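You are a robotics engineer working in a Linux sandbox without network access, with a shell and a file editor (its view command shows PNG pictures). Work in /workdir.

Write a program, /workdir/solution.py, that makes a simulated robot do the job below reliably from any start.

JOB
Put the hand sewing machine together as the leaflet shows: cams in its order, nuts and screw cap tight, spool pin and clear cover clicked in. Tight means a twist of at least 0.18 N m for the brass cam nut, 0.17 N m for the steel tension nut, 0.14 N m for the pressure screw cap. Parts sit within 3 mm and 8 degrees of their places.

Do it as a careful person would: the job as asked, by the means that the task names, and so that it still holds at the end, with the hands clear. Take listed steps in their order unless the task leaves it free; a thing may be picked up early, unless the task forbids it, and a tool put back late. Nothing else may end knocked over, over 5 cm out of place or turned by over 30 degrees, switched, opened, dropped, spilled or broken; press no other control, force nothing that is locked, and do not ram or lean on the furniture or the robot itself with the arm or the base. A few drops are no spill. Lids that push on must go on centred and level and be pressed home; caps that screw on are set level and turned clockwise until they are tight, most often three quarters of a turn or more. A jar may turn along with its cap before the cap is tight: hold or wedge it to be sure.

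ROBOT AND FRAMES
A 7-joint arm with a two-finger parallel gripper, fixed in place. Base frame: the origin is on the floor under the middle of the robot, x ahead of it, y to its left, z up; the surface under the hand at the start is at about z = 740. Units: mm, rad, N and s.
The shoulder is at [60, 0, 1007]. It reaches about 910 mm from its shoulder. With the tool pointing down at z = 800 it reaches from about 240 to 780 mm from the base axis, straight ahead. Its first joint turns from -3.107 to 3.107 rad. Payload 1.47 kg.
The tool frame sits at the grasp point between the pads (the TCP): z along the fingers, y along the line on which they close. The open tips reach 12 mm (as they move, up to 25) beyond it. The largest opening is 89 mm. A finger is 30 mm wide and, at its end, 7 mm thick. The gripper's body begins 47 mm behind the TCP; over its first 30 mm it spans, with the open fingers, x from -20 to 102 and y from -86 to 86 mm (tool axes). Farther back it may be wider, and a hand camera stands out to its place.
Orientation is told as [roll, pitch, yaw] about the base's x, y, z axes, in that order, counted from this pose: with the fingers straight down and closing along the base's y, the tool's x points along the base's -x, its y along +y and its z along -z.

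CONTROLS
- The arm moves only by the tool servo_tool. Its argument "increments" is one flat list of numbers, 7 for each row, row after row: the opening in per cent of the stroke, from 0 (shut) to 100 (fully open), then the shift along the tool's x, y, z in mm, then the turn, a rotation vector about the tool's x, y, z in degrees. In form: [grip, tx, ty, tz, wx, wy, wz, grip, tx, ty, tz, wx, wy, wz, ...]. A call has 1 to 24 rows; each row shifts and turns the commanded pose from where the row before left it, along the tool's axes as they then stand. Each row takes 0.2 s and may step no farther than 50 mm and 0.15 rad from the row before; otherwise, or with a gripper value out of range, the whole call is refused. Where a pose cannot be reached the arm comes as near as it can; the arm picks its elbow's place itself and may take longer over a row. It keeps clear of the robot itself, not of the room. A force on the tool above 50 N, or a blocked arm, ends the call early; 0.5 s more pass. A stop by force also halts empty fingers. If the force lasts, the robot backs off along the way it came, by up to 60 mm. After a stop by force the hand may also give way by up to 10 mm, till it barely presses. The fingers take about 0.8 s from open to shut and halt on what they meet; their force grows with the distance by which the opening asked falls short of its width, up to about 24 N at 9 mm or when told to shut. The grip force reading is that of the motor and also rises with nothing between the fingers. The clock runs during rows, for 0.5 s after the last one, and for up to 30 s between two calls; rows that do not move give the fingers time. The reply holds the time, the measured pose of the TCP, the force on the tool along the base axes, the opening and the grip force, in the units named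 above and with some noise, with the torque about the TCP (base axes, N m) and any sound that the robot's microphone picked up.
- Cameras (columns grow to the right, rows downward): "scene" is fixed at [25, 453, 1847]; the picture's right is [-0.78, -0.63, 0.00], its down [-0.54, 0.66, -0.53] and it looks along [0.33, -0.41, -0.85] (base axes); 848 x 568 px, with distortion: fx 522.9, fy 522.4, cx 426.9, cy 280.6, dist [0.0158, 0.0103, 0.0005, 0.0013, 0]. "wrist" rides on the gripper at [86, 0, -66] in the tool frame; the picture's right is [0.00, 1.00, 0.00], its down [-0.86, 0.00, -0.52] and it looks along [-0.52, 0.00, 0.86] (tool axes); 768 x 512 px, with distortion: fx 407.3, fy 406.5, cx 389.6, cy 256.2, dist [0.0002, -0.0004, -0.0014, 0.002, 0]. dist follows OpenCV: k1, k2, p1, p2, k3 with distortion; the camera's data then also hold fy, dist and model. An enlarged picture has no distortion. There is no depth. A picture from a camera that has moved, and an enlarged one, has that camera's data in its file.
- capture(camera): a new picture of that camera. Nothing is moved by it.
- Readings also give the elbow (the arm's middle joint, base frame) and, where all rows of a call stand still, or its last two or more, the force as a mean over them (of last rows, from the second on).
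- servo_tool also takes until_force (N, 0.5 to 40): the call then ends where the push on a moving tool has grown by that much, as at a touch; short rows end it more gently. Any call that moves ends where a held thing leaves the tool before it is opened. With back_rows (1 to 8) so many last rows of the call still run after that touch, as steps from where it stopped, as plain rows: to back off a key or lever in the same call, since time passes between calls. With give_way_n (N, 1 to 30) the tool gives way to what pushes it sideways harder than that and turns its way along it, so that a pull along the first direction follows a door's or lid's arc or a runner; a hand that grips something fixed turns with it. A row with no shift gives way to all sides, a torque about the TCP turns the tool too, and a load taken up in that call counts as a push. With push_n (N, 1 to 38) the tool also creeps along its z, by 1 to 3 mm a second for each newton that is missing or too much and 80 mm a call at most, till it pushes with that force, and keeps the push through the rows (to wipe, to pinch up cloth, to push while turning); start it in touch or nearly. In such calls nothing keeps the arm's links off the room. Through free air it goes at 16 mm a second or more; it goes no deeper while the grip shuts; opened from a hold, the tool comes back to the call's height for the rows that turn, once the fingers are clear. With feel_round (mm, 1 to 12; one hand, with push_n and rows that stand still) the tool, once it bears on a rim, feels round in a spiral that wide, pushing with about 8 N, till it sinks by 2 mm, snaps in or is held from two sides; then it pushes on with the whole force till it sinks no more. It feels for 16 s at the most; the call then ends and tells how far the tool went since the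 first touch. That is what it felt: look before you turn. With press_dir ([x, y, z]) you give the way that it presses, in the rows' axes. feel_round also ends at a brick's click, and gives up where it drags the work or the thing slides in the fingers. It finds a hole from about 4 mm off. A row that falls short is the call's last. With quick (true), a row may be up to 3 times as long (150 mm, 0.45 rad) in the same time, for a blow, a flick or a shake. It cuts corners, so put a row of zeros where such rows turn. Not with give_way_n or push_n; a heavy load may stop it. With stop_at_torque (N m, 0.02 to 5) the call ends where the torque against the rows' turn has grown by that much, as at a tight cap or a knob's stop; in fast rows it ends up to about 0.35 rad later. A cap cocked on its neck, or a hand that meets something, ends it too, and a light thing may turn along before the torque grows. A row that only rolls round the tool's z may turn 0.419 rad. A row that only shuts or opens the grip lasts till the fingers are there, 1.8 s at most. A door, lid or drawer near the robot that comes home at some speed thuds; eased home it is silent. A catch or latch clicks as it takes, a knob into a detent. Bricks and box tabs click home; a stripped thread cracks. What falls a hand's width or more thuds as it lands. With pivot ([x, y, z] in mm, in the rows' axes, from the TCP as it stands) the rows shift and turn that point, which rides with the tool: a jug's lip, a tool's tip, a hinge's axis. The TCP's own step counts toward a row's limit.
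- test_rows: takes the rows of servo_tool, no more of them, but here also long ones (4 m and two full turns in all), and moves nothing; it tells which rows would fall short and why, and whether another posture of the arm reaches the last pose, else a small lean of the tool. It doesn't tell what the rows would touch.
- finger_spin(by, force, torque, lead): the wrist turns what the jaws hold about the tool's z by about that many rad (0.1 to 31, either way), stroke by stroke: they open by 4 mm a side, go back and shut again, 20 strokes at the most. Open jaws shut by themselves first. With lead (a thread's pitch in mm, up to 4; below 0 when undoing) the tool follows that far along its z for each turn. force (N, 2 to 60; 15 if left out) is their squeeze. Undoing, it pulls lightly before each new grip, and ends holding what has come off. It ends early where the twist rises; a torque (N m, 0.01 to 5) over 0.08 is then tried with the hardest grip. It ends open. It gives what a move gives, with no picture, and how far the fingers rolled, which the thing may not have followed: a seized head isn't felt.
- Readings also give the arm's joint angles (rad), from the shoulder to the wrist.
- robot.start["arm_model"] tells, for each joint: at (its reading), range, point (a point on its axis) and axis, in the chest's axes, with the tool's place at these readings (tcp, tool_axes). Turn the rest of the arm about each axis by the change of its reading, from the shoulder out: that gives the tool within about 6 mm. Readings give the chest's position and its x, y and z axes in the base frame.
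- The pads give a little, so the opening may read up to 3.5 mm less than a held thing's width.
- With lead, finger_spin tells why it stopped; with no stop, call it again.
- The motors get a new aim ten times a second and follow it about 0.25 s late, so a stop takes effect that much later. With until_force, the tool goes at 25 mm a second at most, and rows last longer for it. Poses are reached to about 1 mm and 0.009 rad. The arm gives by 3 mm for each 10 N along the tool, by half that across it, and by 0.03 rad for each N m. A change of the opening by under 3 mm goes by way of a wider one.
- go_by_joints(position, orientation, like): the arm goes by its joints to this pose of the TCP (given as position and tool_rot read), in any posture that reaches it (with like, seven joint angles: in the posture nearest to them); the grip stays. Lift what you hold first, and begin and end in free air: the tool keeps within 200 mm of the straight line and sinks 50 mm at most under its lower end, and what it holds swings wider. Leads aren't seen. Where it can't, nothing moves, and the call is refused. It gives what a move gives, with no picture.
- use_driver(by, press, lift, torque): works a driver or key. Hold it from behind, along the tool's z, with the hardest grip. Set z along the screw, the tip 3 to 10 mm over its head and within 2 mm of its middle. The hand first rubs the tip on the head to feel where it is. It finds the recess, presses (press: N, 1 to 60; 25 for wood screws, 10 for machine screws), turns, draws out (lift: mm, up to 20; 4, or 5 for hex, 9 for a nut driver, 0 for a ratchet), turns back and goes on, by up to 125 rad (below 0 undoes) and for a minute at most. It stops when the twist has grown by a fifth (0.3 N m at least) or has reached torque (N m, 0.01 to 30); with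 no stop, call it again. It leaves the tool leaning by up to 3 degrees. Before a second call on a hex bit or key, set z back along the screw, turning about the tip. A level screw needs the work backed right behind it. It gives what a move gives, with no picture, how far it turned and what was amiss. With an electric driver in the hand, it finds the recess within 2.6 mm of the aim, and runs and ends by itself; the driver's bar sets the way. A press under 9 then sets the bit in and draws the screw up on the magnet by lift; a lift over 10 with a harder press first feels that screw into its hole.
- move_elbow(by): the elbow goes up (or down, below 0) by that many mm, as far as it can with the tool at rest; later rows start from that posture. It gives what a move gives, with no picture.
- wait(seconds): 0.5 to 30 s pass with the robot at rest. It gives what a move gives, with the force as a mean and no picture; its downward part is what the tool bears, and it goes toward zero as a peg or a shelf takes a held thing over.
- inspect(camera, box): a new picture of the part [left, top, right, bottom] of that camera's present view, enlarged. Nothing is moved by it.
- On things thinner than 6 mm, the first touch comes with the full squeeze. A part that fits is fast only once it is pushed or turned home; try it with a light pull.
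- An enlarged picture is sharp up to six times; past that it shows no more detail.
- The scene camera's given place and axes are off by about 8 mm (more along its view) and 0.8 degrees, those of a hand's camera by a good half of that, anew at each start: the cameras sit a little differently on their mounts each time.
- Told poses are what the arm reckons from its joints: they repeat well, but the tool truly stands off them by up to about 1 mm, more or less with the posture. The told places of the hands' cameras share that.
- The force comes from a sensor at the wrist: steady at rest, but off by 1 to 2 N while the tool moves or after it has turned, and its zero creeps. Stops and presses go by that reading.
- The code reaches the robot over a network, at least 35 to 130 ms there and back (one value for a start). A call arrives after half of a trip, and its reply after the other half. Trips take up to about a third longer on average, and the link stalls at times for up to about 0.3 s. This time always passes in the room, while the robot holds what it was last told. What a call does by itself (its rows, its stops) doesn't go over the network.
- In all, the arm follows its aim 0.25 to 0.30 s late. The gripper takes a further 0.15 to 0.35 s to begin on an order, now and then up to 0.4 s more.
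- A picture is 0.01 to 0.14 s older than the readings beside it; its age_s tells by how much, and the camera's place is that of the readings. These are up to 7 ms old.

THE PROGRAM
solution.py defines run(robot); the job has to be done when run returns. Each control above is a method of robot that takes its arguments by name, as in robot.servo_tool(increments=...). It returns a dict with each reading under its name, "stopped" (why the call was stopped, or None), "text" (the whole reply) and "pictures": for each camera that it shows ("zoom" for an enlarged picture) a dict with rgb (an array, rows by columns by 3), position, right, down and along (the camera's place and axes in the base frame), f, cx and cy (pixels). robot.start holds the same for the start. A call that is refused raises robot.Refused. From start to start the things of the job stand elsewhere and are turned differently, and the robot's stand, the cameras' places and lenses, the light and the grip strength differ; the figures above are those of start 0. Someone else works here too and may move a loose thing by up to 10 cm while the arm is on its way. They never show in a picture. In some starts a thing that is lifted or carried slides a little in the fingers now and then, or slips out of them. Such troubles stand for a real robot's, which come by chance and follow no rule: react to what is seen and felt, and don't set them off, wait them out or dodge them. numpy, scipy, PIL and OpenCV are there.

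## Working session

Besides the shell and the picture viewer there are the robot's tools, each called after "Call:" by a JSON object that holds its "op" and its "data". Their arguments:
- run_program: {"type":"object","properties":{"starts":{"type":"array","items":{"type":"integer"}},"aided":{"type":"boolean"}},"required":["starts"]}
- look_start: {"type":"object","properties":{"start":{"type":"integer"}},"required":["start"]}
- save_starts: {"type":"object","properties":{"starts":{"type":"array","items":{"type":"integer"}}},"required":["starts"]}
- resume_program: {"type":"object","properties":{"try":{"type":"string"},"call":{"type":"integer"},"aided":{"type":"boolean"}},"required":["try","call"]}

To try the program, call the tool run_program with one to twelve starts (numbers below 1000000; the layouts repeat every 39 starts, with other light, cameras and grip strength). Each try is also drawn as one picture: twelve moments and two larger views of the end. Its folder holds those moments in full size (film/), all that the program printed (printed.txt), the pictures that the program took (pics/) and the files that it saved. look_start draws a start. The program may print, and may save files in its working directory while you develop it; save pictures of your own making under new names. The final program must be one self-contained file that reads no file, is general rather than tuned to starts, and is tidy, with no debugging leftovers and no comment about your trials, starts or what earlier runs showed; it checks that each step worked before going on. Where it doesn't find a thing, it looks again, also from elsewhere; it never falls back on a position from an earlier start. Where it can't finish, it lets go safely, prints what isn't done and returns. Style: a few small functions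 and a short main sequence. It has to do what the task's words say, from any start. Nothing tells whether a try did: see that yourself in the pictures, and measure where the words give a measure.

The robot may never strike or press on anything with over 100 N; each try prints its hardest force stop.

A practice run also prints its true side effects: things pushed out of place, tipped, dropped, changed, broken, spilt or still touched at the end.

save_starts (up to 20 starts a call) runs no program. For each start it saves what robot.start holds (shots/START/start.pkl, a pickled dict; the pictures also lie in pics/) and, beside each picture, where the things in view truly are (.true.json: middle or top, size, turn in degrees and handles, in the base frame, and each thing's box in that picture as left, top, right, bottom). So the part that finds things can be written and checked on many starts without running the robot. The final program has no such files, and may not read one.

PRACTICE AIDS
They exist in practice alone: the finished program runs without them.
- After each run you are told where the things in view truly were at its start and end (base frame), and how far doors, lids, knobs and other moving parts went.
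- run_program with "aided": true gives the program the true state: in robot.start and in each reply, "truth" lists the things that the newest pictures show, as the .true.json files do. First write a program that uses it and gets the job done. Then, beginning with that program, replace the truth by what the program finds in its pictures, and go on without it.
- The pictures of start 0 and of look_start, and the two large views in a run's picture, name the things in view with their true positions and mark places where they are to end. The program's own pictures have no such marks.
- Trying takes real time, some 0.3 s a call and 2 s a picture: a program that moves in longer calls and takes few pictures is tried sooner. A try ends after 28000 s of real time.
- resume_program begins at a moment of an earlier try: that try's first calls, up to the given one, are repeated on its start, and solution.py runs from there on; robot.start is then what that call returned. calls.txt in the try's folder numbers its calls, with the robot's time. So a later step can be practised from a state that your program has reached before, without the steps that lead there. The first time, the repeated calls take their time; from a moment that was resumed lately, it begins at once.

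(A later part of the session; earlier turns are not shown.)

```bash
cd /workdir; cat src/e_bench.py src/f_plan.py
```

```text
# ---------------------------------------------------------------- the work place

OVERHEAD = [(0, 0, -0.65), (80, -1.2, -0.55), (-100, 1.2, -0.55)]  # views of the machine: x, turn and lean
ROUNDABOUT = [(-370, -20, -0.45), (-150, -100, -0.1), (-200, 180, -0.55), (120, 180, -0.55), (150, -100, -0.1),
              (420, -40, -0.4), (420, 110, -0.55)]                 # views of the table: x, y and lean
SHEET = (0, 425, 0, 303, 4)         # the leaflet, from its lower left corner
ICONS = [(405, 265), (78, 197), (159, 197), (241, 197), (323, 198)]  # where its five cam steps show their parts
LIKELY, CLEAR, SURE = 0.33, 0.55, 0.65  # shares of a part's edges that a picture must bear out


class Part:
    """A loose part. It has a frame while its place is known, and a hold (its frame within the tool's) while it is held."""

    def __init__(self, kind):
        self.kind, self.frame, self.hold, self.fast = kind, None, None, False
        self.guesses = []           # frames where it may be, the likeliest first
        self.shunned = []           # headings of the hand that did not work


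class Bench:
    """What is known of the machine, the trays and the parts."""

    def __init__(self, arm):
        self.arm, self.loose, self.fixed = arm, [Part(kind) for kind in KINDS], []
        arm.unfold()
        self.find_machine()
        self.sheet, self.cams = read_leaflet(arm, self.machine)
        self.study([view.without([box(self.machine, *size) for size in MACHINE] + [box(self.sheet, *SHEET)])
                    for view in self.first_views])
        self.take_stock()

    def find_machine(self):
        """Find the machine, and calibrate the camera on it."""
        arm = self.arm
        for side in (0.4, 0.9, -0.1, 0.6, 0.15):
            machine, count = find_marks(arm.look_from(np.r_[SHOULDER[:2], TABLE + 570] + turn(side) @ [400, 0, 0], side, -0.6))
            if count >= 12:
                machine = find_marks(arm.look_from(machine.out(0, 0, 480), machine.yaw + QUARTER, -0.65))[0]
                self.lookouts = [(machine.out(u, 0, 485), machine.yaw + QUARTER + askew, lean) for u, askew, lean in OVERHEAD]
                self.lookouts += [(machine.out(u, v, 490), azimuth(machine.out(u, v, 0)), lean) for u, v, lean in ROUNDABOUT]
                self.first_views = self.look_around()
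                mount, machine, sound = calibrate(self.first_views, arm.mount, machine)
                if sound:
                    arm.mount, self.machine = mount, machine
                    return
        raise Failed('the machine was not found')

    def look_around(self):
        """Pictures of the whole table, taken with the hand open."""
        self.arm.opening = STROKE
        self.arm.rise()
        return [self.arm.look_from(*lookout) for lookout in self.lookouts]

    def study(self, views):
        """Find the trays, and guess where the parts are."""
        bare = self.machine.out(grid(np.arange(-220, 220, 5), np.r_[-220:-130:5, 130:300:5], 0))
        self.white = np.nanmedian(tint(mosaic(views, bare)), (0, 1))
        self.trays = find_trays(views, self.machine, self.white)
        self.assign(sorted(self.sightings(views), key=lambda sighting: -sighting[0]))

    def in_recess(self, points):
        open_still = any(part.kind is PLATE for part in self.loose)
        return (np.abs(self.machine.into(points)[..., :2] - WELL) < 22).all(-1) & open_still

    def on_floor(self, points):
        """The points, set down on the table, tray or machine that lies there."""
        height = TRAY_FLOOR * sum((np.abs(tray.into(points))[..., :2] < TRAY).all(-1) for tray in self.trays)
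        x, y, _ = np.moveaxis(self.machine.into(points), -1, 0)
        for x0, x1, y0, y1, top in [(-175, 175, -90, 90, BED - 4 * self.in_recess(points)), *BODY]:
            height = np.where((x0 < x) & (x < x1) & (y0 < y) & (y < y1), top, height)
        return points * [1, 1, 0] + np.multiply.outer(self.machine.origin[2] + height, UP)

    def settle(self, kind, view, frame):
        """A fit, levelled if it is nearly so, and slid along the line of sight on to what it rests on."""
        askew, hinge = wrap(frame.slope, QUARTER), unit(np.cross(frame.axes[:, 2], UP))
        axes = Rotation.from_rotvec(hinge * askew * (abs(askew) < 0.17)).as_matrix() @ frame.axes
        frame = Frame(kind.middle(frame) - axes[:, 2] * kind.height / 2, axes)
        foot = kind.foot(frame)
        feet = cast(view.eye.origin, foot, foot[2] + np.arange(-15, 15, 0.1)[:, None])
        off = np.abs(self.on_floor(feet) - feet)[:, 2] + 0.1 * np.abs(feet - foot)[:, 2]
        return frame.moved(feet[off.argmin()] - foot) if off.min() < 1.5 else frame

    def floor_grid(self, step):
        return self.on_floor(self.machine.out(grid(np.arange(*BENCH[:2], step), np.arange(*BENCH[2:], step), 0)))

    def sightings(self, views):
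        """The likeliest frames of each part as it is laid out, as (score, part's number, frame)."""
        points, mosaics, found = self.floor_grid(1), {}, []
        room = np.min([np.abs(Block(tray, TRAY[0] - 2, TRAY[1] - 2, 99).distance(points)) for tray in self.trays], 0)
        for number, kind in enumerate(KINDS):
            level = round((kind.patch[1] + kind.perch) / 3) * 3
            if level not in mosaics:
                mosaics[level] = mosaic(views, points + level * UP)
            score, turns = likeness(kind, mosaics[level], self.white)
            for at in list(zip(*peaks(np.where(room > kind.width / 2 - 2, score, -9), -0.2, 25)))[:8]:
                frame = kind.resting(points[at] + kind.perch * UP, self.machine.yaw + turns[at], kind.rests[0])
                found.append((score[at], number, frame))
        return found

    def assign(self, sightings):
        """Hand the parts their guesses, headed by places of their own that together fit best."""
        sites, ranks, scores = [], {}, np.full((len(KINDS), len(sightings) + len(KINDS)), -0.2)
        for score, number, frame in sightings:
            middle = KINDS[number].middle(frame)[:2]
            site = next((k for k, other in enumerate(sites) if np.linalg.norm(middle - other) < 20), len(sites))
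            sites += [middle] * (site == len(sites))
            if score > scores[number, site]:
                scores[number, site], ranks[number, site] = score, len(self.loose[number].guesses)
                self.loose[number].guesses.append(frame)
        for number, site in zip(*linear_sum_assignment(scores, maximize=True)):
            self.loose[number].guesses.insert(0, self.loose[number].guesses.pop(ranks.get((number, site), 0)))

    def take_stock(self):
        """Make sure of each part's place, and note the stands."""
        for part in sorted(self.loose, key=lambda part: azimuth(part.guesses[0].origin)):
            part.frame = best_of(self.examine(part.kind, frame) for frame in part.guesses)
            if part.frame and part.kind.perch:
                height, radius = (15, 19) if part.kind is PIN else (part.kind.perch, 10)
                self.fixed.append(Block(Frame(self.on_floor(part.frame.origin), np.eye(3)), 0, 0, height, radius))

    def peer(self, point, size):
        """An enlarged, slanting picture of a place, from high up and well clear of the walls."""
        x, y, z = self.machine.into(point)
        x += np.copysign(0.45, x) * (490 - z) * (1 if abs(x) < 360 else -1)
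        eye = self.machine.out(np.clip(x, -500, 500), min(y, 190), 490)
        heading = (azimuth(point) + azimuth(eye)) / 2
        for _ in range(3):
            lean = np.clip(-0.4 - np.arctan2((point - eye) @ turn(heading)[:, 0], (eye - point)[2]), -0.9, 0.1)
            eye = within_reach(eye - attitude(heading, lean) @ LENS, heading, lean) + attitude(heading, lean) @ LENS
        self.arm.opening = STROKE
        self.arm.rise()
        self.arm.place_eye(eye, heading, lean)
        return self.arm.look_at(point, size)

    def examine(self, kind, frame):
        """Look whether a part lies near a frame; returns the best fit and its support."""
        middle = kind.middle(frame)
        if any(part.frame and np.linalg.norm((part.kind.middle(part.frame) - middle)[:2]) < 12 for part in self.loose):
            return None, 0.0
        spread = (12, 12, 0, 0, 0, kind.period / 2 if frame.upright else 0.3)
        return self.refit(kind, self.peer(middle, 20 + kind.size), frame, spread)

    def refit(self, kind, view, frame, spread):
        """The fit of a part that lies about, and its support. Its slope is fitted too if it may lie aslant."""
        aslant = spread[3] > 0 or abs(wrap(frame.slope, QUARTER)) > 0.01
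        pivot = Frame(kind.middle(frame), np.eye(3))
        frame, support = self.vet(kind, view, *locate(kind, view, frame, pivot, spread, 0.6 * aslant))
        return self.settle(kind, view, frame) if aslant else frame, support

    def scrutinise(self, kind, place, lookouts):
        """The best fit of a part that lies anyhow near a place, and its support from two lookouts that agree on it."""
        views, best = [], (None, 0.0)
        for number in lookouts:
            self.arm.place_eye(*self.lookouts[number])
            views.append(self.arm.look_at(place + kind.size / 2 * UP, 35 + kind.size))
        for frames in rough_fits(kind, views, [self.first_views[number] for number in lookouts], place):
            fits = sorted((self.refit(kind, view, frame, (2, 2, 0, 0.07, 0.07, 0.1 * bool(kind.period)))
                           for view, frame in zip(views, frames)), key=lambda fit: -fit[1])
            for (frame, support), (other, more) in combinations(fits, 2):
                apart = max(np.linalg.norm(frame.out(0, 0, z) - other.out(0, 0, z)) for z in (0, kind.height))
                best = max(best, (frame, (support + more) / 2 - 0.015 * max(apart - 3, 0)), key=lambda fit: fit[1])
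        return best

    def vet(self, kind, view, frame, support):
        """A fit, without support if it is of a coloured part and the colour is wrong."""
        wrong = kind in (*CAMS, FELT) and discord(kind, view.sample(frame.out(rim(*kind.patch))), self.white).mean() > 0.9
        return frame, 0.0 if wrong else support

    def changes(self, kind):
        """Places where edges show that were not there at first, the plainest first, with the lookouts that show them best."""
        points, news = self.floor_grid(1.5), []
        for first, view in zip(self.first_views, self.look_around()):
            before, after = (v.sample(points + 6 * UP) for v in (first, view.without(self.fixed)))
            old, new = np.abs(edge_field(before, 0.6)), np.abs(edge_field(after + 0 * cv2.GaussianBlur(before, (5, 5), 0), 0.6))
            fresh = np.maximum(new - cv2.dilate(old, np.ones((3, 3))) - 0.15, 0)
            news.append(cv2.GaussianBlur(fresh, (0, 0), 4 + kind.radius / 3))
        news = np.stack(news, -1)
        spots = peaks(np.sort(news)[..., -2:].mean(-1), 0.002, 25)
        return list(zip(points[spots], np.argsort(-news[spots])[:, :3]))[:5]

    def obstacles(self):
        """Everything that the hand must keep off."""
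        machine = self.machine
        blocks = [box(machine, *size) for size in MACHINE] + self.fixed
        blocks += [Block(Frame(machine.out(u, 0, 0), machine.axes), 0, 0, top, radius) for u, radius, top in POSTS]
        blocks += [box(machine, -900, 900, 345, 500, 900), box(machine, 665, 800, -500, 500, 900),
                   box(self.sheet, *SHEET), Block(Frame(SHOULDER * [1, 1, 0], np.eye(3)), 0, 0, 1090, 80)]
        for tray, side in product(self.trays, (-1, 1)):
            blocks += [Block(tray.nudged([side * (TRAY[0] - 2.5), 0, 0], np.zeros(3)), 3, TRAY[1], TRAY_RIM),
                       Block(tray.nudged([0, side * (TRAY[1] - 2.5), 0], np.zeros(3)), TRAY[0], 3, TRAY_RIM)]
        return blocks + [block for part in self.loose if part.frame for block in part.kind.bulk(part.frame)]

    def floors(self):
        return [box(self.machine, *BENCH, 0)] + [Block(tray, *TRAY, TRAY_FLOOR) for tray in self.trays]

    def free_spots(self):
        """The roomiest places within easy reach to set a part down, the best first."""
        points = self.floor_grid(10)
        room = np.min([block.distance(points) for block in self.obstacles()], 0)
        room = np.minimum(room, -Block(self.machine.nudged([66, 50, 0], np.zeros(3)), 550, 270, 999).distance(points))
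        awkward = np.abs(np.linalg.norm((points - SHOULDER)[..., :2], axis=-1) - 450)
        return points[peaks(np.minimum(room, 70) - 0.02 * awkward - np.maximum(awkward - 150, 0), 30, 11)][:4]


def best_of(fits, enough=SURE):
    """The frame of the first sure fit, else of the best likely one, else None."""
    best = (None, LIKELY)
    for fit in fits:
        best = max(best, fit, key=lambda fit: fit[1])
        if best[1] > enough:
            break
    return best[0]


def read_icons(view, sheet):
    """How badly the cams' colours fit the icons at best, the leaflet's frame there, and the cams' order."""
    points = sheet.out(grid(np.arange(-100, 500), np.arange(0, 300), 0))
    colours = tint(cv2.GaussianBlur(view.sample(points), (9, 7), 0))[..., :2]
    colours = np.nan_to_num(colours - np.nanmedian(colours[:, 100:450], (0, 1)), nan=9)
    unlike = np.array([cv2.erode(np.linalg.norm(colours - kind.colour[:2], axis=2), np.ones((9, 9))) for kind in CAMS])
    best = (np.inf,)
    for du, dv in product(range(-150, 80, 2), range(-14, 15, 2)):
        cost = np.array([unlike[:, v + dv, 100 + u + du] for u, v in ICONS])
        steps, order = linear_sum_assignment(cost)
        best = min(best, (cost[steps, order].max(), du, dv, list(order)))
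    return best[0], Frame(sheet.out(*best[1:3], 0), sheet.axes), [CAMS[k] for k in best[3]]


def read_leaflet(arm, machine):
    """The frame of the leaflet, which leans behind the right tray, and the cams in its order."""
    sheet = machine.chain(Frame([238, 158, 0], Rotation.from_euler('x', 1.02).as_matrix()))
    for u, v in ((430, 20), (380, -20), (480, 40)):
        arm.look_from(machine.out(u, v, 520), machine.yaw + QUARTER, -0.9)
        error, *found = read_icons(arm.look_at(sheet.out(200, 200, 0), 190), sheet)
        if error < 0.45:
            return found
    raise Failed('the leaflet could not be read')


# ---------------------------------------------------------------- choosing grasps and routes

Grasp = namedtuple('Grasp', 'start hold goal')  # the part's frame where it lies, within the tool's, and where it is to go
GAP = 7.0                           # the fingers open this much wider than a part
WRIST = 2.6                         # the hand turns this far either way
LEAN = 1.05                         # and leans this far
NOTCH = QUARTER / 9
HOP = 6.0                           # a part that is set down may be let go this high, should the fingertips land first
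LINKS = np.array([(0, -38, 36), (0, 0, 36), (0, 45, 36), (40, 48, 34), (80, 35, 36), (125, 12, 42), (170, 0, 47), (250, 0, 48),
                  (250, 60, 48)])   # spheres that cover the forearm: how far behind the wrist joint, how far right, radius


def fingertip(opening):
    """How far the fingertips reach beyond the tool's origin."""
    return np.sqrt(55 ** 2 - (opening / 2 - 8.5) ** 2) - 29.8


def hand(opening):
    """Spheres that cover the hand, as rows of centre and radius in the tool frame."""
    tip, y = fingertip(opening), opening / 2
    half = [(x, y + 3.5, tip - z, 3.5) for x in (-11.5, -4, 4, 11.5) for z in (3.5, 13)]
    half += [(x, y + 7.5, tip - z, 7.5) for x in (-8, 8) for z in (27, 40)]
    half += [(0, y + 26, tip - 62, 18), (0, 40, -67, 20), (0, 12, -67, 20), (0, 25, -110, 38), (82, 6, -74, 22),
             (55, 0, -100, 20), (-40, 15, -132, 30), (0, 0, -180, 50), (0, 0, -250, 56)]
    return np.concatenate([half, np.multiply(half, [1, -1, 1, 1])])


def clearance(blocks, spheres, points, heading, lean, reserve=0):
    """The room between each block and the arm with the tool at each point; far below zero where the arm cannot do it."""
    axes, (wrist, forearm, _) = attitude(heading, lean), skeleton(points, heading, lean)
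    right = unit(np.cross(axes[:, 2], points - wrist))
    links = wrist[:, None] - LINKS[:, :1] * forearm[:, None] + LINKS[:, 1:2] * right[:, None]
    centres = np.concatenate([points[:, None] + spheres[:, :3] @ axes.T, links], 1)
    room = np.min([block.distance(centres) - np.r_[spheres[:, 3], LINKS[:, 2]] for block in blocks], 2)
    span = np.linalg.norm(wrist - SHOULDER, axis=1)
    return np.where((SHORTEST < span) & (span < LONGEST - reserve) & (np.abs(heading - azimuth(wrist)) < WRIST), room, -99)


def pose_for(frame, hold):
    """The tool's pose that has a held part at `frame`."""
    heading, lean = bearing(frame.axes @ hold.axes.T, azimuth(frame.origin))
    return frame.origin - attitude(heading, lean) @ hold.origin, heading, lean


def options(bench, kind, frame, pitch, feet, shunned=()):
    """For each notch round a part that is held at a pitch to its axis: the room of each foot, and the awkwardness."""
    foot = kind.foot(frame)         # the fingertips may come closer to what the part rests on
    near = [block._replace(height=block.height - 2 * (abs(block.frame.origin[2] + block.height - foot[2]) < 1.5))
            for block in bench.obstacles() + bench.floors() if block.distance(foot + 100 * UP) < 300]
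    room, cost, spheres = np.full((36, len(feet)), -99.0), np.zeros((36, 1)), hand(kind.width + GAP)
    square_to_it = kind is not PLATE and frame.slope < 0.1 and bench.in_recess(frame.origin)
    for notch in range(0, 36, 9 if square_to_it else 1):
        axes = frame.axes @ attitude(notch * NOTCH, pitch)
        heading, lean = bearing(axes, azimuth(frame.origin))
        if abs(lean) < LEAN and abs(axes[2, 1]) < 0.09:
            room[notch] = clearance(near, spheres, frame.origin - feet @ axes.T, heading, lean, 10).min(0)
            cost[notch] = 0.1 * (heading - azimuth(frame.origin)) ** 2 + 2 * sum(abs(wrap(heading - h)) < 0.5 for h in shunned)
    return room, cost


def plan(bench, part, start, goal, period=0.0):
    """The best grasp that takes a part from the frame `start` to `goal`, turned to within `period` of it, or None."""
    kind, best = part.kind, (-np.inf, None)
    starts = [start] + [start.nudged([0, 0, kind.height], [0, np.pi, 0])] * (kind is HANDLE)
    depths = (0, kind.grip[1] - kind.grip[0]) if start.axes[2, 2] > 0.7 else (3, 3 + kind.radius / 5)
    shifts, depths = np.array(list(product([0, -4, 4, -8, 8, -11, 11], np.linspace(*depths, 4)))).T
    allowed = (np.arange(36)[:, None, None] - np.arange(36)[:, None]) % max(round(period / NOTCH), 1) == 0
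    ways = []
    for pitch, k in product(np.arange(-32, 32) * np.pi / 32, range(len(starts))):
        leans = np.abs(abs(pitch) - np.array([starts[k].slope, goal.slope]))
        ways.append((2 * leans.sum() + 0.1 * np.ptp(leans), pitch, k))
    for price, pitch, k in sorted(ways):
        if best[0] > 5.5 - price or price > 4 * LEAN:
            break
        feet = np.c_[shifts, 0 * shifts, fingertip(kind.width) - depths] - kind.grip[1] * attitude(0, pitch)[2]
        first_room, first_cost = options(bench, kind, starts[k], pitch, feet, part.shunned)
        last_room, last_cost = options(bench, kind, goal, pitch, feet)
        room = np.minimum(first_room[:, None], last_room + 2)
        merit = np.minimum(room, 4.5) + np.clip(room - 4.5, 0, 10) / 50 + depths / (depths.max() + 1) - 0.08 * np.abs(shifts)
        merit = np.where(allowed & (room > 1), merit - first_cost[:, None] - last_cost - price, -np.inf)
        first, last, foot = np.unravel_index(merit.argmax(), merit.shape)
        if merit.max() > best[0]:
            best = (merit.max(), Grasp(starts[k], Frame(feet[foot], attitude(first * NOTCH, pitch).T),
                                       Frame(goal.origin, goal.axes @ turn((last - first) * NOTCH))))
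    return best[1]


def plan_stopover(bench, part, goal):
    """A grasp that takes a part to a roomy place, if possible so that it can go on to `goal` from there; or None."""
    kind = part.kind
    if not plan(bench, part, part.frame, part.frame):
        return None
    frames = [kind.resting(place, azimuth(place) + askew, rest)
              for rest, place in product([*kind.rests, part.frame.slope], bench.free_spots())
              for askew in ([QUARTER, -QUARTER, np.pi] if np.sin(rest) > 0.2 else [0])]
    handy = (frame for frame in frames if plan(bench, part, frame, goal, kind.period))
    return next(filter(None, (plan(bench, part, part.frame, frame.moved(HOP * UP)) for frame in chain(handy, frames))), None)


def touching(blocks, path):
    """The roomiest poses that keep an edge of the shut fingertips on each point of a path; None if the arm has no room."""
    best = (-np.inf, None)
    for askew, side in product(np.arange(-15, 16) / 6, (-1, 1)):
        heading, leans = azimuth(path[0]) + askew, side * np.arange(0, 0.8, 0.025)
        points = [path - attitude(heading, lean) @ [15 * side, 0, fingertip(0)] for lean in leans]
        room = np.array([clearance(blocks, hand(0), at, heading, lean, 3).min(0) for at, lean in zip(points, leans)])
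        merit = np.where(room > 0, np.minimum(room, 8) - 4 * np.abs(leans)[:, None] - 0.2 * askew ** 2, -np.inf)
        if merit.max(0).min() > best[0]:
            best = (merit.max(0).min(), [(points[k][n], heading, leans[k]) for n, k in enumerate(merit.argmax(0))])
    return best[1]


def plan_drag(bench, part, frame):
    """Poses that draw a part by its top to where it can be grasped, and its frame there; None if there are none."""
    blocks, points = bench.obstacles(), frame.out(part.kind.surface)
    tops = points[points[:, 2] > points[:, 2].max() - 1.5]
    top = 0.2 * tops.mean(0) + 0.8 * tops[np.linalg.norm(tops - SHOULDER, axis=1).argmin()]
    for length, angle in product((50, 90), sorted(np.arange(-6, 6) * np.pi / 6, key=abs)):
        shifts = -np.linspace(0, length, 7)[:, None] * turn(azimuth(top) + angle)[:, 0]
        room = np.min([block.distance(points[::5] + shifts[:, None]) for block in blocks], (0, 2))
        drawn = frame.moved(shifts[-1])
        if room.min() > min(room[0], 3) - 1 and box(bench.machine, *BENCH, 999).distance(top + shifts[-1]) < -30:
            poses = plan(bench, part, drawn, drawn) and touching(blocks, top + shifts)
            if poses:
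                return poses, drawn
    return None


def profile(blocks, spheres, corners):
    """The lowest safe poses along straight lines through `corners`, closer together near the ends; None if there are none."""
    marks = np.r_[0, np.cumsum(np.linalg.norm(np.diff(corners, axis=0) * [1, 1, 0, 130, 130], axis=1) + 1e-6)]
    ways = marks[-1] * (1 - np.cos(np.linspace(0, np.pi, int(marks[-1] / 32) + 2))) / 2
    poses = np.transpose([np.interp(ways, marks, values) for values in corners.T])
    levels = corners[-1, 2] + 15 * np.arange((corners[:, 2].min() - corners[-1, 2]) // 15, (TRAVEL + 40 - corners[-1, 2]) / 15)
    first, last = (clearance(blocks, spheres, pose[None, :3], *pose[3:]) for pose in corners[[0, -1]])
    free = np.array([(clearance(blocks, spheres, grid(*pose[:2, None], 0)[0] + levels[:, None] * UP, *pose[3:])
                      > np.clip(np.minimum(first + 0.4 * way, last + 0.4 * (marks[-1] - way)) - 1, 1, 20)).all(0)
                     for way, pose in zip(ways, poses)])
    lowest = np.pad(free.argmax(1), 1, 'edge')
    lowest = np.max([lowest[:-2], lowest[1:-1], lowest[2:]], 0)
    lowest = np.minimum(np.maximum.accumulate(lowest), np.maximum.accumulate(lowest[::-1])[::-1])
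    poses[:, 2] = np.maximum(levels[lowest], np.where(ways < 20, corners[0, 2] + 20, 0))
    return np.r_[corners[:1], poses, corners[-1:]] if free[np.arange(len(free)), lowest].all() else None


def route(bench, part, start, end):
    """Poses that carry a part from one pose to another, lifting it no more than is needed; None if there are none."""
    load = part.hold.out(np.r_[part.kind.edges[::9, 0], [[0, 0, 0]]])
    spheres = np.r_[hand(part.kind.width), np.c_[load, 0 * load[:, 0]]]
    blocks = [block for block in bench.obstacles() if block.height != TRAY_RIM] + [box(bench.machine, *BENCH, TRAY_RIM)]
    blocks += [block._replace(height=block.height - 12, rounding=block.rounding + 100) for other in bench.loose
               if other.frame and other.kind.height > 20 for block in other.kind.bulk(other.frame)]  # it may have been moved
    start, end = np.r_[start], np.r_[end]
    detours = [[end + np.r_[bench.machine.axes @ turn(k * np.pi / 4) @ [160, 0, 0], (start - end)[3:] / 4]] for k in range(8)]
    routes = [profile(blocks, spheres, np.array([start, *via, end])) for via in [[], *detours]]
    return min((poses for poses in routes if poses is not None), default=None,
               key=lambda poses: np.linalg.norm(np.diff(poses[:, :3], axis=0), axis=1) @ (poses[1:, 2] - TABLE))
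```

```bash
cd /workdir; cat src/g_skills.py src/h_job.py
```

```text
# ---------------------------------------------------------------- handling a part

def holding(arm, kind):
    return -4 - 4 * (kind in CAMS) < arm.width - kind.width < 2 and arm.opening < arm.width


def check_hold(arm, part):
    if not holding(arm, part.kind):
        raise Failed(f'the {part.kind.name} is not in the fingers')


def sight(bench, part, grasp):
    """Hover over a part, and measure it from close by."""
    arm, kind, (point, heading, lean) = bench.arm, part.kind, pose_for(grasp.start, grasp.hold)
    arm.rise()
    arm.opening = kind.width + GAP
    if not arm.travel(point + 85 * UP, heading, lean):
        raise Failed(f'the arm did not get to the {kind.name}')
    spread = (10, 10, 0, 0, 0, 0.15 * bool(kind.period or not grasp.start.upright))
    frame, support = bench.refit(kind, arm.look_at(kind.middle(grasp.start), 22 + kind.size), grasp.start, spread)
    if support < LIKELY:
        raise Failed(f'the {kind.name} is not where it was seen')
    return frame


def take(bench, part, grasp):
    """Close the fingers on a part."""
    arm, kind = bench.arm, part.kind
    part.guesses.insert(0, part.frame)
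    part.shunned.append(pose_for(grasp.start, grasp.hold)[1])
    frame = sight(bench, part, grasp)
    point, heading, lean = pose_for(frame, grasp.hold)
    above = frame.out(kind.edges[:, 0])[:, 2].max() + 12 + fingertip(kind.width) * np.cos(lean) + 15 * abs(np.sin(lean))
    if arm.steer([*point[:2], above], heading, lean, until_force=8):
        arm.advance((point[2] - arm.tool.origin[2]) * UP, 5)
    if arm.tool.origin[2] > point[2] + min(2 + kind.height / 8, 5):
        raise Failed(f'the way to the {kind.name} is blocked')
    arm.grip(0)
    check_hold(arm, part)
    part.hold, part.frame = Frame(arm.tool.into(frame.origin) * [1, 0, 1], grasp.hold.axes), None
    part.guesses[0] = frame
    part.shunned.pop()


def feel_hold(arm, part):
    """Measure the hold anew, since a part may slide in the fingers. Too little shows of the pin for that."""
    kind, expected = part.kind, arm.tool.chain(part.hold)
    if kind is PIN:
        return
    pivot = Frame(expected.out(0, 0, kind.grip[1]), turn(arm.heading))
    view = arm.look_at(expected.out(0, 0, min(kind.height / 2, 25)), 40)
    slide = 5 + 0.3 * (kind.height if expected.upright else kind.width)
    spread = (4, 0.9, slide, 0, 0.22, 0.15 * bool(kind.period or not expected.upright))
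    frame, support = locate(kind, view, expected, pivot, spread)
    if support > LIKELY:
        part.hold = arm.tool.relate(frame)


def present(bench, part, goal, way):
    """Carry a part to `goal`, which lies in free air, arriving against the direction `way`."""
    arm, pose = bench.arm, pose_for(goal.moved(8 * way), part.hold)
    poses = route(bench, part, (arm.point, arm.heading, arm.lean), pose)
    arrived = arm.travel(*pose) if poses is None else arm.follow(poses[1:])
    if arrived and holding(arm, part.kind):
        feel_hold(arm, part)
        arrived = arm.steer(*pose_for(goal, part.hold))
    check_hold(arm, part)
    if not arrived:
        raise Failed(f'the {part.kind.name} could not be carried there')


def release(arm, part):
    arm.grip(max(arm.width, part.kind.width) + GAP - 1)
    arm.move(arm.point + 24 * UP, step=12)
    part.hold = None


def put_down(bench, part, frame):
    """Set a held part down gently at a frame."""
    present(bench, part, frame.moved(18 * UP), UP)
    bench.arm.advance(-22 * UP, 3)
    release(bench.arm, part)
    part.guesses.insert(0, frame)


def drag(bench, part):
    """Draw a part that cannot be grasped where it lies to a better place."""
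    arm, frame, part.frame = bench.arm, part.frame, None
    part.guesses.insert(0, frame)
    way = plan_drag(bench, part, frame)
    if not way:
        raise Failed(f'the {part.kind.name} cannot be grasped')
    poses, (start, *angles) = way[0], way[0][0]
    arm.rise()
    arm.opening = 0
    if arm.travel(start + 25 * UP, *angles) and arm.steer(start + 8 * UP, *angles, until_force=8):
        arm.advance(-12 * UP, 4)
        pressed = arm.point - 2 * UP - start
        arm.follow([(point + pressed, *angles) for point, *angles in poses], step=4, until_force=20)
        arm.move(arm.point + 20 * UP, step=7)
        part.guesses[0] = way[1]


def let_go(bench, part):
    """Put back what is still held, and take the hand away."""
    arm = bench.arm
    if part.hold and holding(arm, part.kind):
        try:
            put_down(bench, part, part.guesses[0])
        except Failed:
            arm.advance(-400 * UP * holding(arm, part.kind), 3)
    release(arm, part)
    arm.rise()
    part.frame = None


# ---------------------------------------------------------------- fitting the parts
# A seat has the frame that its part is to have, and these lengths along that frame's axis: `mouth`, where the part's
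# foot meets the post or hole, and `slack`, how far short of its place the part may be let go.

Seat = namedtuple('Seat', 'kind frame mouth slack fasten')
ATTEMPTS = 9                        # at each step
TIGHT, AMPLE = 0.19, 0.31           # N m: more than any nut needs, and about the most that the fingers give


def lift_of(arm, part, seat):
    """How far the held part is short of its seat."""
    return seat.frame.into(arm.tool.out(part.hold.origin))[2]


def thread_on(arm, part, seat, feel):
    """Slide a part on to its post or into its hole, feeling that far round where it catches; True if it went."""
    inward, lift = -seat.frame.axes[:, 2], np.inf
    while lift_of(arm, part, seat) < lift - 2:
        arm.advance(inward * (lift_of(arm, part, seat) - seat.slack + 5), 6)
        lift = lift_of(arm, part, seat)
        if holding(arm, part.kind) and lift > seat.slack and not arm.snapped:
            arm.press(inward, 8, feel_round=feel)
        check_hold(arm, part)
        if lift_of(arm, part, seat) <= seat.slack or arm.snapped:
            return arm.snapped or np.hypot(*seat.frame.into(arm.tool.out(part.hold.origin))[:2]) < 2 + feel
    return False


def click(arm, part, seat):
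    """Press a part home till it is heard to snap in."""
    for force in (18, 28):
        if not arm.snapped:
            arm.press(-UP, force)
    return arm.snapped


def twist(arm):
    """Turn a seated nut on in short steps with the full grip; returns the most that it withstood once at rest."""
    zero, most = arm.reply['wrist_torque'][2], 0.0
    arm.grip(0)
    for _ in range(16):
        arm.roll(arm.heading - 0.1, 0.05)
        most = max(most, arm.reply['wrist_torque'][2] - zero)
        if most > AMPLE:
            break
    return most


def tighten(arm, part, seat):
    """Run a nut down in light strokes, and tighten it with the full grip."""
    kind, ahead, lift = part.kind, azimuth(seat.frame.origin), max(lift_of(arm, part, seat), 0)
    for _ in range(26):
        arm.grip(kind.width + 6)
        arm.move(seat.frame.out(0, 0, lift + kind.grip[0] + 1 + fingertip(kind.width)), lean=0)
        arm.roll(ahead + 1.9, 0.41)
        arm.grip(kind.width - 5.5)
        if not holding(arm, kind):
            break
        if not arm.roll(ahead - 1.5, 0.41, stop_at_torque=0.11):
            arm.grip(0)
            if not arm.roll(arm.heading - 0.8, 0.05, stop_at_torque=0.18):
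                arm.grip(kind.width + 6)
                arm.roll(ahead + 0.8, 0.41)
                if twist(arm) > TIGHT:
                    return True
        lift = max(lift - (ahead + 1.9 - arm.heading) / (2 * np.pi), 0)
    return False


def seats(bench):
    """The leaflet's steps, in their order."""
    steps = [(CASE, (*WELL, 39), 54.7, 14.5, None), (BOBBIN, (*WELL, 42), 55, 12.5, None), (PLATE, (*WELL, 54.7), BED, 2, None)]
    steps += [(kind, (SHAFT, 0, 225 + 8 * k), 277, 3, None) for k, kind in enumerate(bench.cams)]
    steps += [(BRASS_NUT, (SHAFT, 0, 265), 277, 7.5, tighten), (COVER, (SHAFT, 0, 225), 277, 4, click),
              (DISC, (TENSION, 0, 226), 262, 8, None), (DISC, (TENSION, 0, 231), 262, 7.5, None),
              (CUP, (TENSION, 0, 235), 262, 3, None), (CAP, (STUD, 0, 225.5), 237, 6, tighten),
              (STEEL_NUT, (TENSION, 0, 251), 262, 7.5, tighten), (PIN, (PIN_HOLE, 0, 214), 225, 4.5, click),
              (FELT, (PIN_HOLE, 0, 225), 291, 14, None), (SPOOL, (PIN_HOLE, 0, 230), 291, 4, None)]
    upright = [Seat(kind, bench.machine.nudged(place, np.zeros(3)), top - place[2], *rest) for kind, place, top, *rest in steps]
    return upright + [Seat(HANDLE, bench.machine.nudged([197.5, -58, 140.7], [0, QUARTER, 0]), 51, 2, None)]


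def on_post(seat, frame):
    """How far short of its seat a part is that sits on its post or in its hole; None if it is elsewhere."""
    x, y, lift = seat.frame.into(frame.origin)
    in_line = np.hypot(x, y) < 4 and frame.axes[:, 2] @ seat.frame.axes[:, 2] > 0.9
    return lift if in_line and -min(0.7 * seat.kind.height, 4) < lift < seat.mouth else None


def look_on_post(bench, seat, view=None):
    """The best fit of a part on its post, and its support."""
    kind, frame = seat.kind, seat.frame
    view = view or bench.peer(frame.out(0, 0, (seat.mouth + kind.height) / 2), 10 + kind.radius + (seat.mouth + kind.height) / 3)
    frame, support = bench.vet(kind, view, *locate(kind, view, frame, frame, (1.9, 1.9, seat.mouth, 0, 0, kind.period / 2)))
    return frame, support * (on_post(seat, frame) is not None)


def search(bench, part, seat):
    """Fits of a missing part: on its post, where it last lay, where the table has changed, and at the other guesses."""
    kind = part.kind
    frame, support = look_on_post(bench, seat)
    yield frame, support * (support > CLEAR or part.fast)
    yield bench.examine(kind, part.guesses[0])
    for place, lookouts in bench.changes(kind):
        yield bench.scrutinise(kind, place, lookouts)
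    for frame in part.guesses[-7:]:
        yield bench.examine(kind, frame)


def grasp_for(bench, part, seat):
    """A grasp that takes a part to its seat, or None after moving the part to where it is easier to grasp."""
    kind, goal = part.kind, seat.frame.moved(max(seat.slack - 4, 1) * seat.frame.axes[:, 2])
    grasp = plan(bench, part, part.frame, goal, kind.period)
    stopover = not grasp and plan_stopover(bench, part, goal)
    if stopover:
        take(bench, part, stopover)
        put_down(bench, part, stopover.goal.moved(-HOP * UP))
    elif not grasp:
        drag(bench, part)
    return grasp


def install(bench, part, seat, grasp):
    """Take a part, fit it, let it go, and look where it is."""
    arm, kind, outward = bench.arm, part.kind, seat.frame.axes[:, 2]
    take(bench, part, grasp)
    goal, lift = Frame(seat.frame.origin, grasp.goal.axes), on_post(seat, part.guesses[0])
    for feel in (3, 4, 6):
        if lift is None or feel > 3:
            present(bench, part, goal.moved((seat.mouth + 9) * outward), outward)
        else:
            arm.steer(*pose_for(goal.moved((lift + 2 * bool(kind.period)) * outward), part.hold), until_force=10)
        if thread_on(arm, part, seat, feel):
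            break
        arm.advance((seat.mouth + 17 - lift_of(arm, part, seat)) * outward, 15)
    else:
        raise Failed(f'the {kind.name} does not go on')
    part.fast = bool(seat.fasten and seat.fasten(arm, part, seat))
    release(arm, part)
    arm.move(within_reach(arm.point + 60 * UP, arm.heading, arm.lean))
    view = arm.look_at(kind.middle(seat.frame), 25 + kind.radius + kind.height / 3)
    part.frame = best_of([look_on_post(bench, seat, view)])


def in_place(part, seat):
    """Whether a part shows at its seat. Heights on top of the machine are measured less exactly than those on its bed."""
    lift, period = on_post(seat, part.frame), part.kind.period
    leeway = 4 if seat.frame.origin[2] > TABLE + 200 else 2.8
    askew = period and abs(wrap(part.frame.yaw - seat.frame.yaw, period))
    return lift is not None and lift < leeway and askew < 0.1 and (part.fast or not seat.fasten)


def do_step(bench, seat):
    """Work at one step of the leaflet until its part is seen to be in place."""
    part = next(part for part in bench.loose if part.kind is seat.kind)
    bench.arm.heard = ''
    for _ in range(ATTEMPTS):
        try:
            part.frame = part.frame or best_of(search(bench, part, seat), SURE + 0.1 * len(part.shunned))
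            if not part.frame:
                raise Failed(f'the {part.kind.name} was not found')
            if in_place(part, seat):
                bench.loose.remove(part)
                bench.fixed += part.kind.bulk(seat.frame)[:1]
                return True
            grasp = grasp_for(bench, part, seat)
            if grasp:
                install(bench, part, seat, grasp)
        except (Failed, ValueError, bench.arm.robot.Refused) as trouble:
            print(f'trying again: {trouble}')
            let_go(bench, part)
    return False


def run(robot):
    arm = Arm(robot)
    try:
        bench = Bench(arm)
        steps = seats(bench)
        while steps and do_step(bench, steps[0]):
            steps.pop(0)
        print('not fitted: ' + ', '.join(seat.kind.name for seat in steps) if steps else 'the machine is put together')
    except (Failed, ValueError, robot.Refused) as trouble:
        print(f'the machine is not put together: {trouble}')
    arm.rise()
```

```bash
cd /workdir; cat dev/tail.py; cat dev/dv.py | head -60; cat dev/ed.py; cat dev/mock.py | head -80; ls runs | tail -30
```

```text
# ======================= development only =======================
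import time, pickle, traceback, sys
np.set_printoptions(suppress=True, precision=1, linewidth=200)
PROBE=False; LOG = open('log.txt', 'w'); SHOTS = []; STATE = dict(truth={}, t=0, t0=time.time(), call=0, n=0)
NAME={'bobbin':'orange bobbin','cover plate':'bobbin cover plate','clear cover':'clear cam cover','screw cap':'pressure screw cap','spool felt':'red spool felt','thread spool':'teal thread spool','crank handle':'wooden crank handle'}
def tn(k): return NAME.get(k.name,k.name.replace(' cam',' stitch cam') if k.name.endswith('cam') else k.name)
def log(*a): print('%6.1f #%d'%(STATE['t'],STATE['call']),*a,file=LOG,flush=True)
class Spy:
    def __init__(s,r): s.r=r; s.start=r.start; s.Refused=r.Refused
    def __getattr__(s,n):
        def f(**k):
            try: r=getattr(s.r,n)(**k)
            except s.Refused as e: log('REFUSED',n,str(e)[:200]); raise
            STATE['call']+=1; STATE['t']=r.get('time_s',STATE['t'])
            if r.get('pictures'): STATE['truth']=r.get('truth',[])
            if 'position' in r:
                t=[l for l in r['text'].split('\n')[8:] if not l.startswith(('chest','joint','elbow','stops so'))]
                t=' / '.join(t).replace("the force on the tool changed by as much as was asked; the commanded pose now lies on the row's line, as far along as the tool got",'touch').replace('; the commanded pose is now the measured one','')
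                o={a:b for a,b in k.items() if a not in('increments','position','orientation','like','press_dir')}
                log('   .',n[:5],len(k.get('increments',[]))//7,o or '',np.array(r['position']),'F',np.array(r['wrist_force']),'Tz',r['wrist_torque'][2],'w',r['gripper_width'],r['grip_force'],'j',np.array(r['joint angles']),'|',t[:260])
            return r
        return f
def spy(name):
    def wrap_(g):
        inner=globals()[name]; globals()[name]=lambda *a,**k: g(inner,*a,**k)
    return wrap_
@spy('locate')
def _(f,kind,view,expected,pivot,spread,*a,**k):
    t0=time.process_time(); out=f(kind,view,expected,pivot,spread,*a,**k); fr,sup=out[:2]; who=sys._getframe(2).f_code.co_name
    if 'quiet' in STATE: STATE['quiet'].append(view); return out
    STATE['n']+=1
    if who=='refit': who=sys._getframe(3).f_code.co_name
    d=(fr.origin-expected.origin)@pivot.axes; rv=np.degrees(Rotation.from_matrix(fr.axes@expected.axes.T).as_rotvec()@pivot.axes)
    tt=[t for t in STATE['truth'] if t['name'].startswith(tn(kind))]; tr=''
    if tt:
        t=min(tt,key=lambda t:np.linalg.norm(fr.origin-t['centre'])); tr='truth-fit %s tilt %s'%((np.array(t['centre'])-fr.out(0,0,kind.height/2))@pivot.axes,t.get('tilt'))
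    log('LOC',STATE['n'],who,kind.name,'d',d,'rot',rv,'sup %.2f'%sup,tr,'cpu %.1f'%(time.process_time()-t0))
    im=view.rgb.copy()
    for F,c in((expected,(255,0,0)),(fr,(0,255,0))):
        for p in view.pixel(kind.outline(F,view.eye.origin)[:,0]): cv2.circle(im,(int(np.clip(p[0],-99,999)*16),int(np.clip(p[1],-99,999)*16)),30,c,-1,cv2.LINE_AA,4)
    im=cv2.resize(im,(384,256),interpolation=cv2.INTER_AREA)
    for c,w in(((0,0,0),3),((255,255,0),1)): cv2.putText(im,'%d #%d %s %s %.2f'%(STATE['n'],STATE['call'],who,kind.name,sup),(2,14),0,0.5,c,w,cv2.LINE_AA)
    cv2.imwrite('loc_%03d_%s_%s.jpg'%(STATE['n'],who,kind.name.replace(' ','')),im[:,:,::-1])
    pickle.dump(dict(kind=kind.name,tool=tuple(view.tool),eye=tuple(view.eye),expected=tuple(expected),pivot=tuple(pivot),spread=spread,found=tuple(fr),sup=sup,truth=tt,call=STATE['call'],who=who,white=STATE.get('white'),n=STATE['n'],
        pic=dict(png=cv2.imencode('.png',view.rgb)[1],f=view.focal[0],cx=view.centre[0],cy=view.centre[1])),open('loc_%03d.pkl'%STATE['n'],'wb'))
    return out
@spy('plan')
def _(f,bench,part,*a,**k):
    t0=time.process_time(); g=f(bench,part,*a,**k); s=None
    if sys._getframe(2).f_code.co_name!='grasp_for' and not g: return g
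    if g:
        p0,p1=pose_for(g.start,g.hold),pose_for(g.goal,g.hold); s='h %.2f lean %.2f -> h %.2f lean %.2f foot %s'%(p0[1]-azimuth(p0[0]),p0[2],p1[1]-azimuth(p1[0]),p1[2],g.hold.origin)
    log('PLAN',part.kind.name,bench.machine.into(a[0].origin),'zaxis %.1f'%a[0].axes[2,2],s,'cpu %.1f'%(time.process_time()-t0)); return g
@spy('route')
def _(f,bench,part,*a,**k):
    t0=time.process_time(); g=f(bench,part,*a,**k)
    log('ROUTE',g is not None and 'top %.0f len %.0f'%(g[:,2].max()-TABLE,np.linalg.norm(np.diff(g[:,:3],axis=0),axis=1).sum()),'cpu %.1f'%(time.process_time()-t0)); return g
@spy('do_step')
def _(f,bench,seat):
    log('=== STEP',seat.kind.name,'real %d'%(time.time()-STATE['t0'])); STATE['bench']=bench
    if PROBE: log('PROBE before'); look_on_post(bench,seat)
    ok=f(bench,seat)
    if PROBE and ok: log('PROBE after'); look_on_post(bench,seat)
    return ok
@spy('twist')
def _(f,arm):
    c=STATE['call']; v=f(arm); log('TWIST %.2f'%v,STATE['call']-c-1); return v
@spy('plan_drag')
def _(f,b,p,fr):
    t0=time.process_time(); v=f(b,p,fr); log('DRAG',b.machine.into(fr.origin),v and (b.machine.into(v[1].origin),[round(float(p[2]),2) for p in v[0]]),'cpu %.1f'%(time.process_time()-t0)); return v
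@spy('let_go')
def _(f,bench,part):
    log('FAILED',sys.exc_info()[1]); return f(bench,part)
@spy('lift_of')
def _(f,arm,part,seat):
    v=f(arm,part,seat)
    if STATE.get('lift')!=(STATE['call']): log('     lift %.1f xy'%v,seat.frame.into(arm.tool.out(part.hold.origin))[:2])
    STATE['lift']=STATE['call']; return v
_arrive=Arm.arrive
def arrive(self,point,heading,lean):
    e=self.tool.origin-point; a=np.degrees(Rotation.from_matrix(self.tool.axes@attitude(heading,lean).T).magnitude())
    if np.linalg.norm(e)>2 or a>1.2: log('     astray',e,'deg %.1f'%a)
    return _arrive(self,point,heading,lean)
Arm.arrive=arrive
_study=Bench.study
def study(self,views):
    _study(self,views); STATE['white']=self.white; STATE['views']=views
    log('STUDY',self.machine.origin,'%.2f'%np.degrees(self.machine.yaw),self.arm.mount.origin,[c.name[0] for c in self.cams])
Bench.study=study
_stock=Bench.take_stock
def stock(self):
    _stock(self); views=STATE['views']
    log('STOCK',[(p.kind.name,p.frame and self.machine.into(p.frame.origin)[:2].round().tolist()) for p in self.loose])
    pickle.dump(dict(machine=tuple(self.machine),sheet=tuple(self.sheet),trays=[tuple(t) for t in self.trays],mount=tuple(self.arm.mount),white=self.white,tools=[tuple(v.tool) for v in views],loose=[(p.kind.name,p.frame and tuple(p.frame)) for p in self.loose]),open('study.pkl','wb'))
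    im=np.nan_to_num(mosaic(views,self.machine.out(grid(np.arange(-500,620,1.2),np.arange(340,-250,-1.2),14)))).clip(0,255).astype(np.uint8)
    for p in self.loose:
        if p.frame:
            q=self.machine.into(p.frame.origin); q=(int((q[0]+500)/1.2),int((340-q[1])/1.2)); cv2.circle(im,q,2,(255,0,255),-1); cv2.putText(im,p.kind.name[:9],(q[0]-20,q[1]-16),0,0.38,(0,0,255),1,cv2.LINE_AA)
    cv2.imwrite('study.jpg',im[:,:,::-1])
Bench.take_stock=stock
_changes=Bench.changes
def changes(self,kind):
    c=_changes(self,kind); log('CHANGES',[self.machine.into(p).round().tolist() for p,_ in c]); return c
_scr=Bench.scrutinise
def scrutinise(self,kind,place,lk):
    t0=time.process_time(); STATE['quiet']=[]; f,s=_scr(self,kind,place,lk); q=STATE.pop('quiet'); STATE['n']+=1
    tt=[t for t in STATE['truth'] if t['name'].startswith(tn(kind))]
    log('SCRUT',STATE['n'],kind.name,lk,f and self.machine.into(kind.middle(f)),f and 'slope %.0f'%np.degrees(f.slope),'sup %.2f'%s,[(self.machine.into(t['centre']).round().tolist(),t.get('tilt')) for t in tt],'cpu %.1f'%(time.process_time()-t0))
    ims=[]
    for v in q[:3]:
        im=v.rgb.copy()
        for p in v.pixel(kind.outline(f,v.eye.origin)[:,0]) if f else []: cv2.circle(im,(int(np.clip(p[0],-99,999)),int(np.clip(p[1],-99,999))),1,(0,255,0),-1)
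        ims.append(cv2.resize(im,(384,256),interpolation=cv2.INTER_AREA))
    cv2.imwrite('loc_%03d_scrut_%s.jpg'%(STATE['n'],kind.name.replace(' ','')),np.hstack(ims)[:,:,::-1]); return f,s
Bench.scrutinise=scrutinise
Bench.changes=changes
_run=run
def run(robot):
    try: _run(Spy(robot))
    except Exception: log(traceback.format_exc()); print(traceback.format_exc()[-600:])
    b=STATE.get('bench'); log('END real %d'%(time.time()-STATE['t0']),b and [p.kind.name for p in b.loose])
import sys,pickle,time,glob,json,os
sys.path.insert(0,'/workdir/dev')
import numpy as np, cv2
np.set_printoptions(suppress=True,precision=2,linewidth=170)
def load(f):
    d=json.load(open(f[:-4]+'.json')); d['rgb']=cv2.imread(f)[:,:,::-1].copy(); return d
def sheet(ims,cols,out):
    h=max(i.shape[0] for i in ims); w=max(i.shape[1] for i in ims); rows=(len(ims)+cols-1)//cols
    M=np.zeros((rows*h,cols*w,3),np.uint8)
    for k,i in enumerate(ims): M[k//cols*h:k//cols*h+i.shape[0],k%cols*w:k%cols*w+i.shape[1]]=i
    cv2.imwrite(out,M[:,:,::-1],[1,88])
def u8(x): return np.ascontiguousarray(np.clip(np.nan_to_num(x),0,255).astype(np.uint8))
def label(im,t,at=(2,12),col=(255,255,0),s=0.4):
    cv2.putText(im,t,at,0,s,(0,0,0),3,cv2.LINE_AA); cv2.putText(im,t,at,0,s,col,1,cv2.LINE_AA); return im
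def dots(im,q,col=(0,255,0),r=10):
    for p in np.reshape(q,(-1,2)): cv2.circle(im,(int(p[0]*16),int(p[1]*16)),r,col,-1,cv2.LINE_AA,4)
    return im
def source(*names): return ''.join(open(f).read() for f in sorted(glob.glob('/workdir/src/*.py')) if not names or os.path.basename(f)[0] in names)
def mount0(G): return G['Frame'](np.array([86,0,-66.4]),G['Rotation'].from_matrix(np.array([[0,1,0],[-.856,0,-.517],[-.517,0,.856]]).T).as_matrix())
def views(d,mount=None,G=None):
    m=json.load(open(d+'/truth.json'))['meta']; fs=sorted(glob.glob(d+'/pics/*_wrist.png'))[1:]
    return [G['View'](load(f),G['Frame'](np.array(k[0]),np.array(k[1])),mount or mount0(G)) for f,k in zip(fs,m)]
def surveys(G):
    for d,(m,M) in pickle.load(open('/workdir/dev/cal1.pkl','rb')).items():
        yield d,views('/workdir/'+d,G['Frame'](*m),G),G['Frame'](*M),json.load(open('/workdir/'+d+'/truth.json'))['truth']
def sub(f,*pairs):
    f='/workdir/'+f; s=open(f).read()
    for a,b in pairs:
        assert a in s,(f,a)
        s=s.replace(a,b)
    open(f,'w').write(s)
from dv import *
import t26
exec(source())
st=pickle.load(open('shots/0/start.pkl','rb'))
class Robot:
    start=st; Refused=KeyError
    def __init__(s): s.p=np.array(st['position'],float); s.R=Rotation.from_euler('xyz',st['tool_rot']).as_matrix()@np.diag([-1.,1,-1]); s.w=88.8; s.j=st['joint angles'][6]; s.n=0
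    def rep(s,stop=None): s.n+=1; return dict(position=s.p.tolist(),tool_rot=Rotation.from_matrix(s.R@np.diag([-1.,1,-1])).as_euler('xyz').tolist(),gripper_width=s.w,grip_force=24,stopped=stop,text='heard: snap',wrist_force=[0,0,0],wrist_torque=[0,0,0],**{'joint angles':[0]*6+[s.j]},pictures=dict(wrist=st['pictures']['wrist'],zoom=st['pictures']['wrist']))
    def servo_tool(s,increments,**k):
        for r in np.reshape(increments,(-1,7)):
            assert np.linalg.norm(r[1:4])<=50 and np.linalg.norm(r[4:])<=(24.0 if abs(r[1:6]).max()<1e-9 else 8.59),r
            s.p=s.p+s.R@r[1:4]; s.R=s.R@Rotation.from_rotvec(r[4:],degrees=True).as_matrix(); s.j+=np.radians(r[6]); s.w=max(r[0]*.888,CUR[0])
        return s.rep('torque' if 'stop_at_torque' in k else None)
    def go_by_joints(s,position,orientation,like): s.p=np.array(position); s.R=Rotation.from_euler('xyz',orientation).as_matrix()@np.diag([-1.,1,-1]); s.j=like[6]; return s.rep()
    def wait(s,**k): return s.rep()
    def capture(s,**k): return s.rep()
    def inspect(s,camera,box): assert 0<=box[0]<box[2]<=768 and 0<=box[1]<box[3]<=512,box; return s.rep()
CUR=[0]
def init(B,arm):
    M,S,TR,F=t26.R['runs/014_start0']
    B.arm=arm; B.machine=Frame(*M); B.sheet=Frame(*S); B.trays=[Frame(*t) for t in TR]; B.loose=[Part(k) for k in KINDS]; B.fixed=[]; B.cams=CAMS; B.white=np.zeros(3)
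    for p,f in zip(B.loose,F): p.guesses=[Frame(*f)]
    B.lookouts=[(B.machine.out(u, v, 490), azimuth(B.machine.out(u, v, 0)), lean) for u, v, lean in ROUNDABOUT]; B.take_stock(); B.first_views=B.look_around(); print(B.changes(PLATE)); print(B.scrutinise(CUP,B.machine.out(0,-150,0),[0,1,2]))
Bench.__init__=init; _l=locate; _p=take
def locate(kind,view,expected,*a):
    t=time.time(); out=_l(kind,view,expected,*a); T.append(time.time()-t); return (expected,1.0,*out[2:])
def take(b,part,g): CUR[0]=part.kind.width; return _p(b,part,g)
discord=lambda *a:np.zeros(1); T=[]
r=Robot(); run(r); print('calls',r.n,'locate s',np.round(T,1))
029_start7
029_start9
030_start7
031_start7
032_start7
033_start7
034_start11
034_start12
034_start14
034_start15
034_start17
034_start18
034_start19
034_start21
035_start1
035_start16
035_start22
035_start23
035_start25
035_start26
035_start3
035_start8
036_start23
036_start27
036_start28
036_start29
036_start30
036_start31
036_start32
036_start33
```

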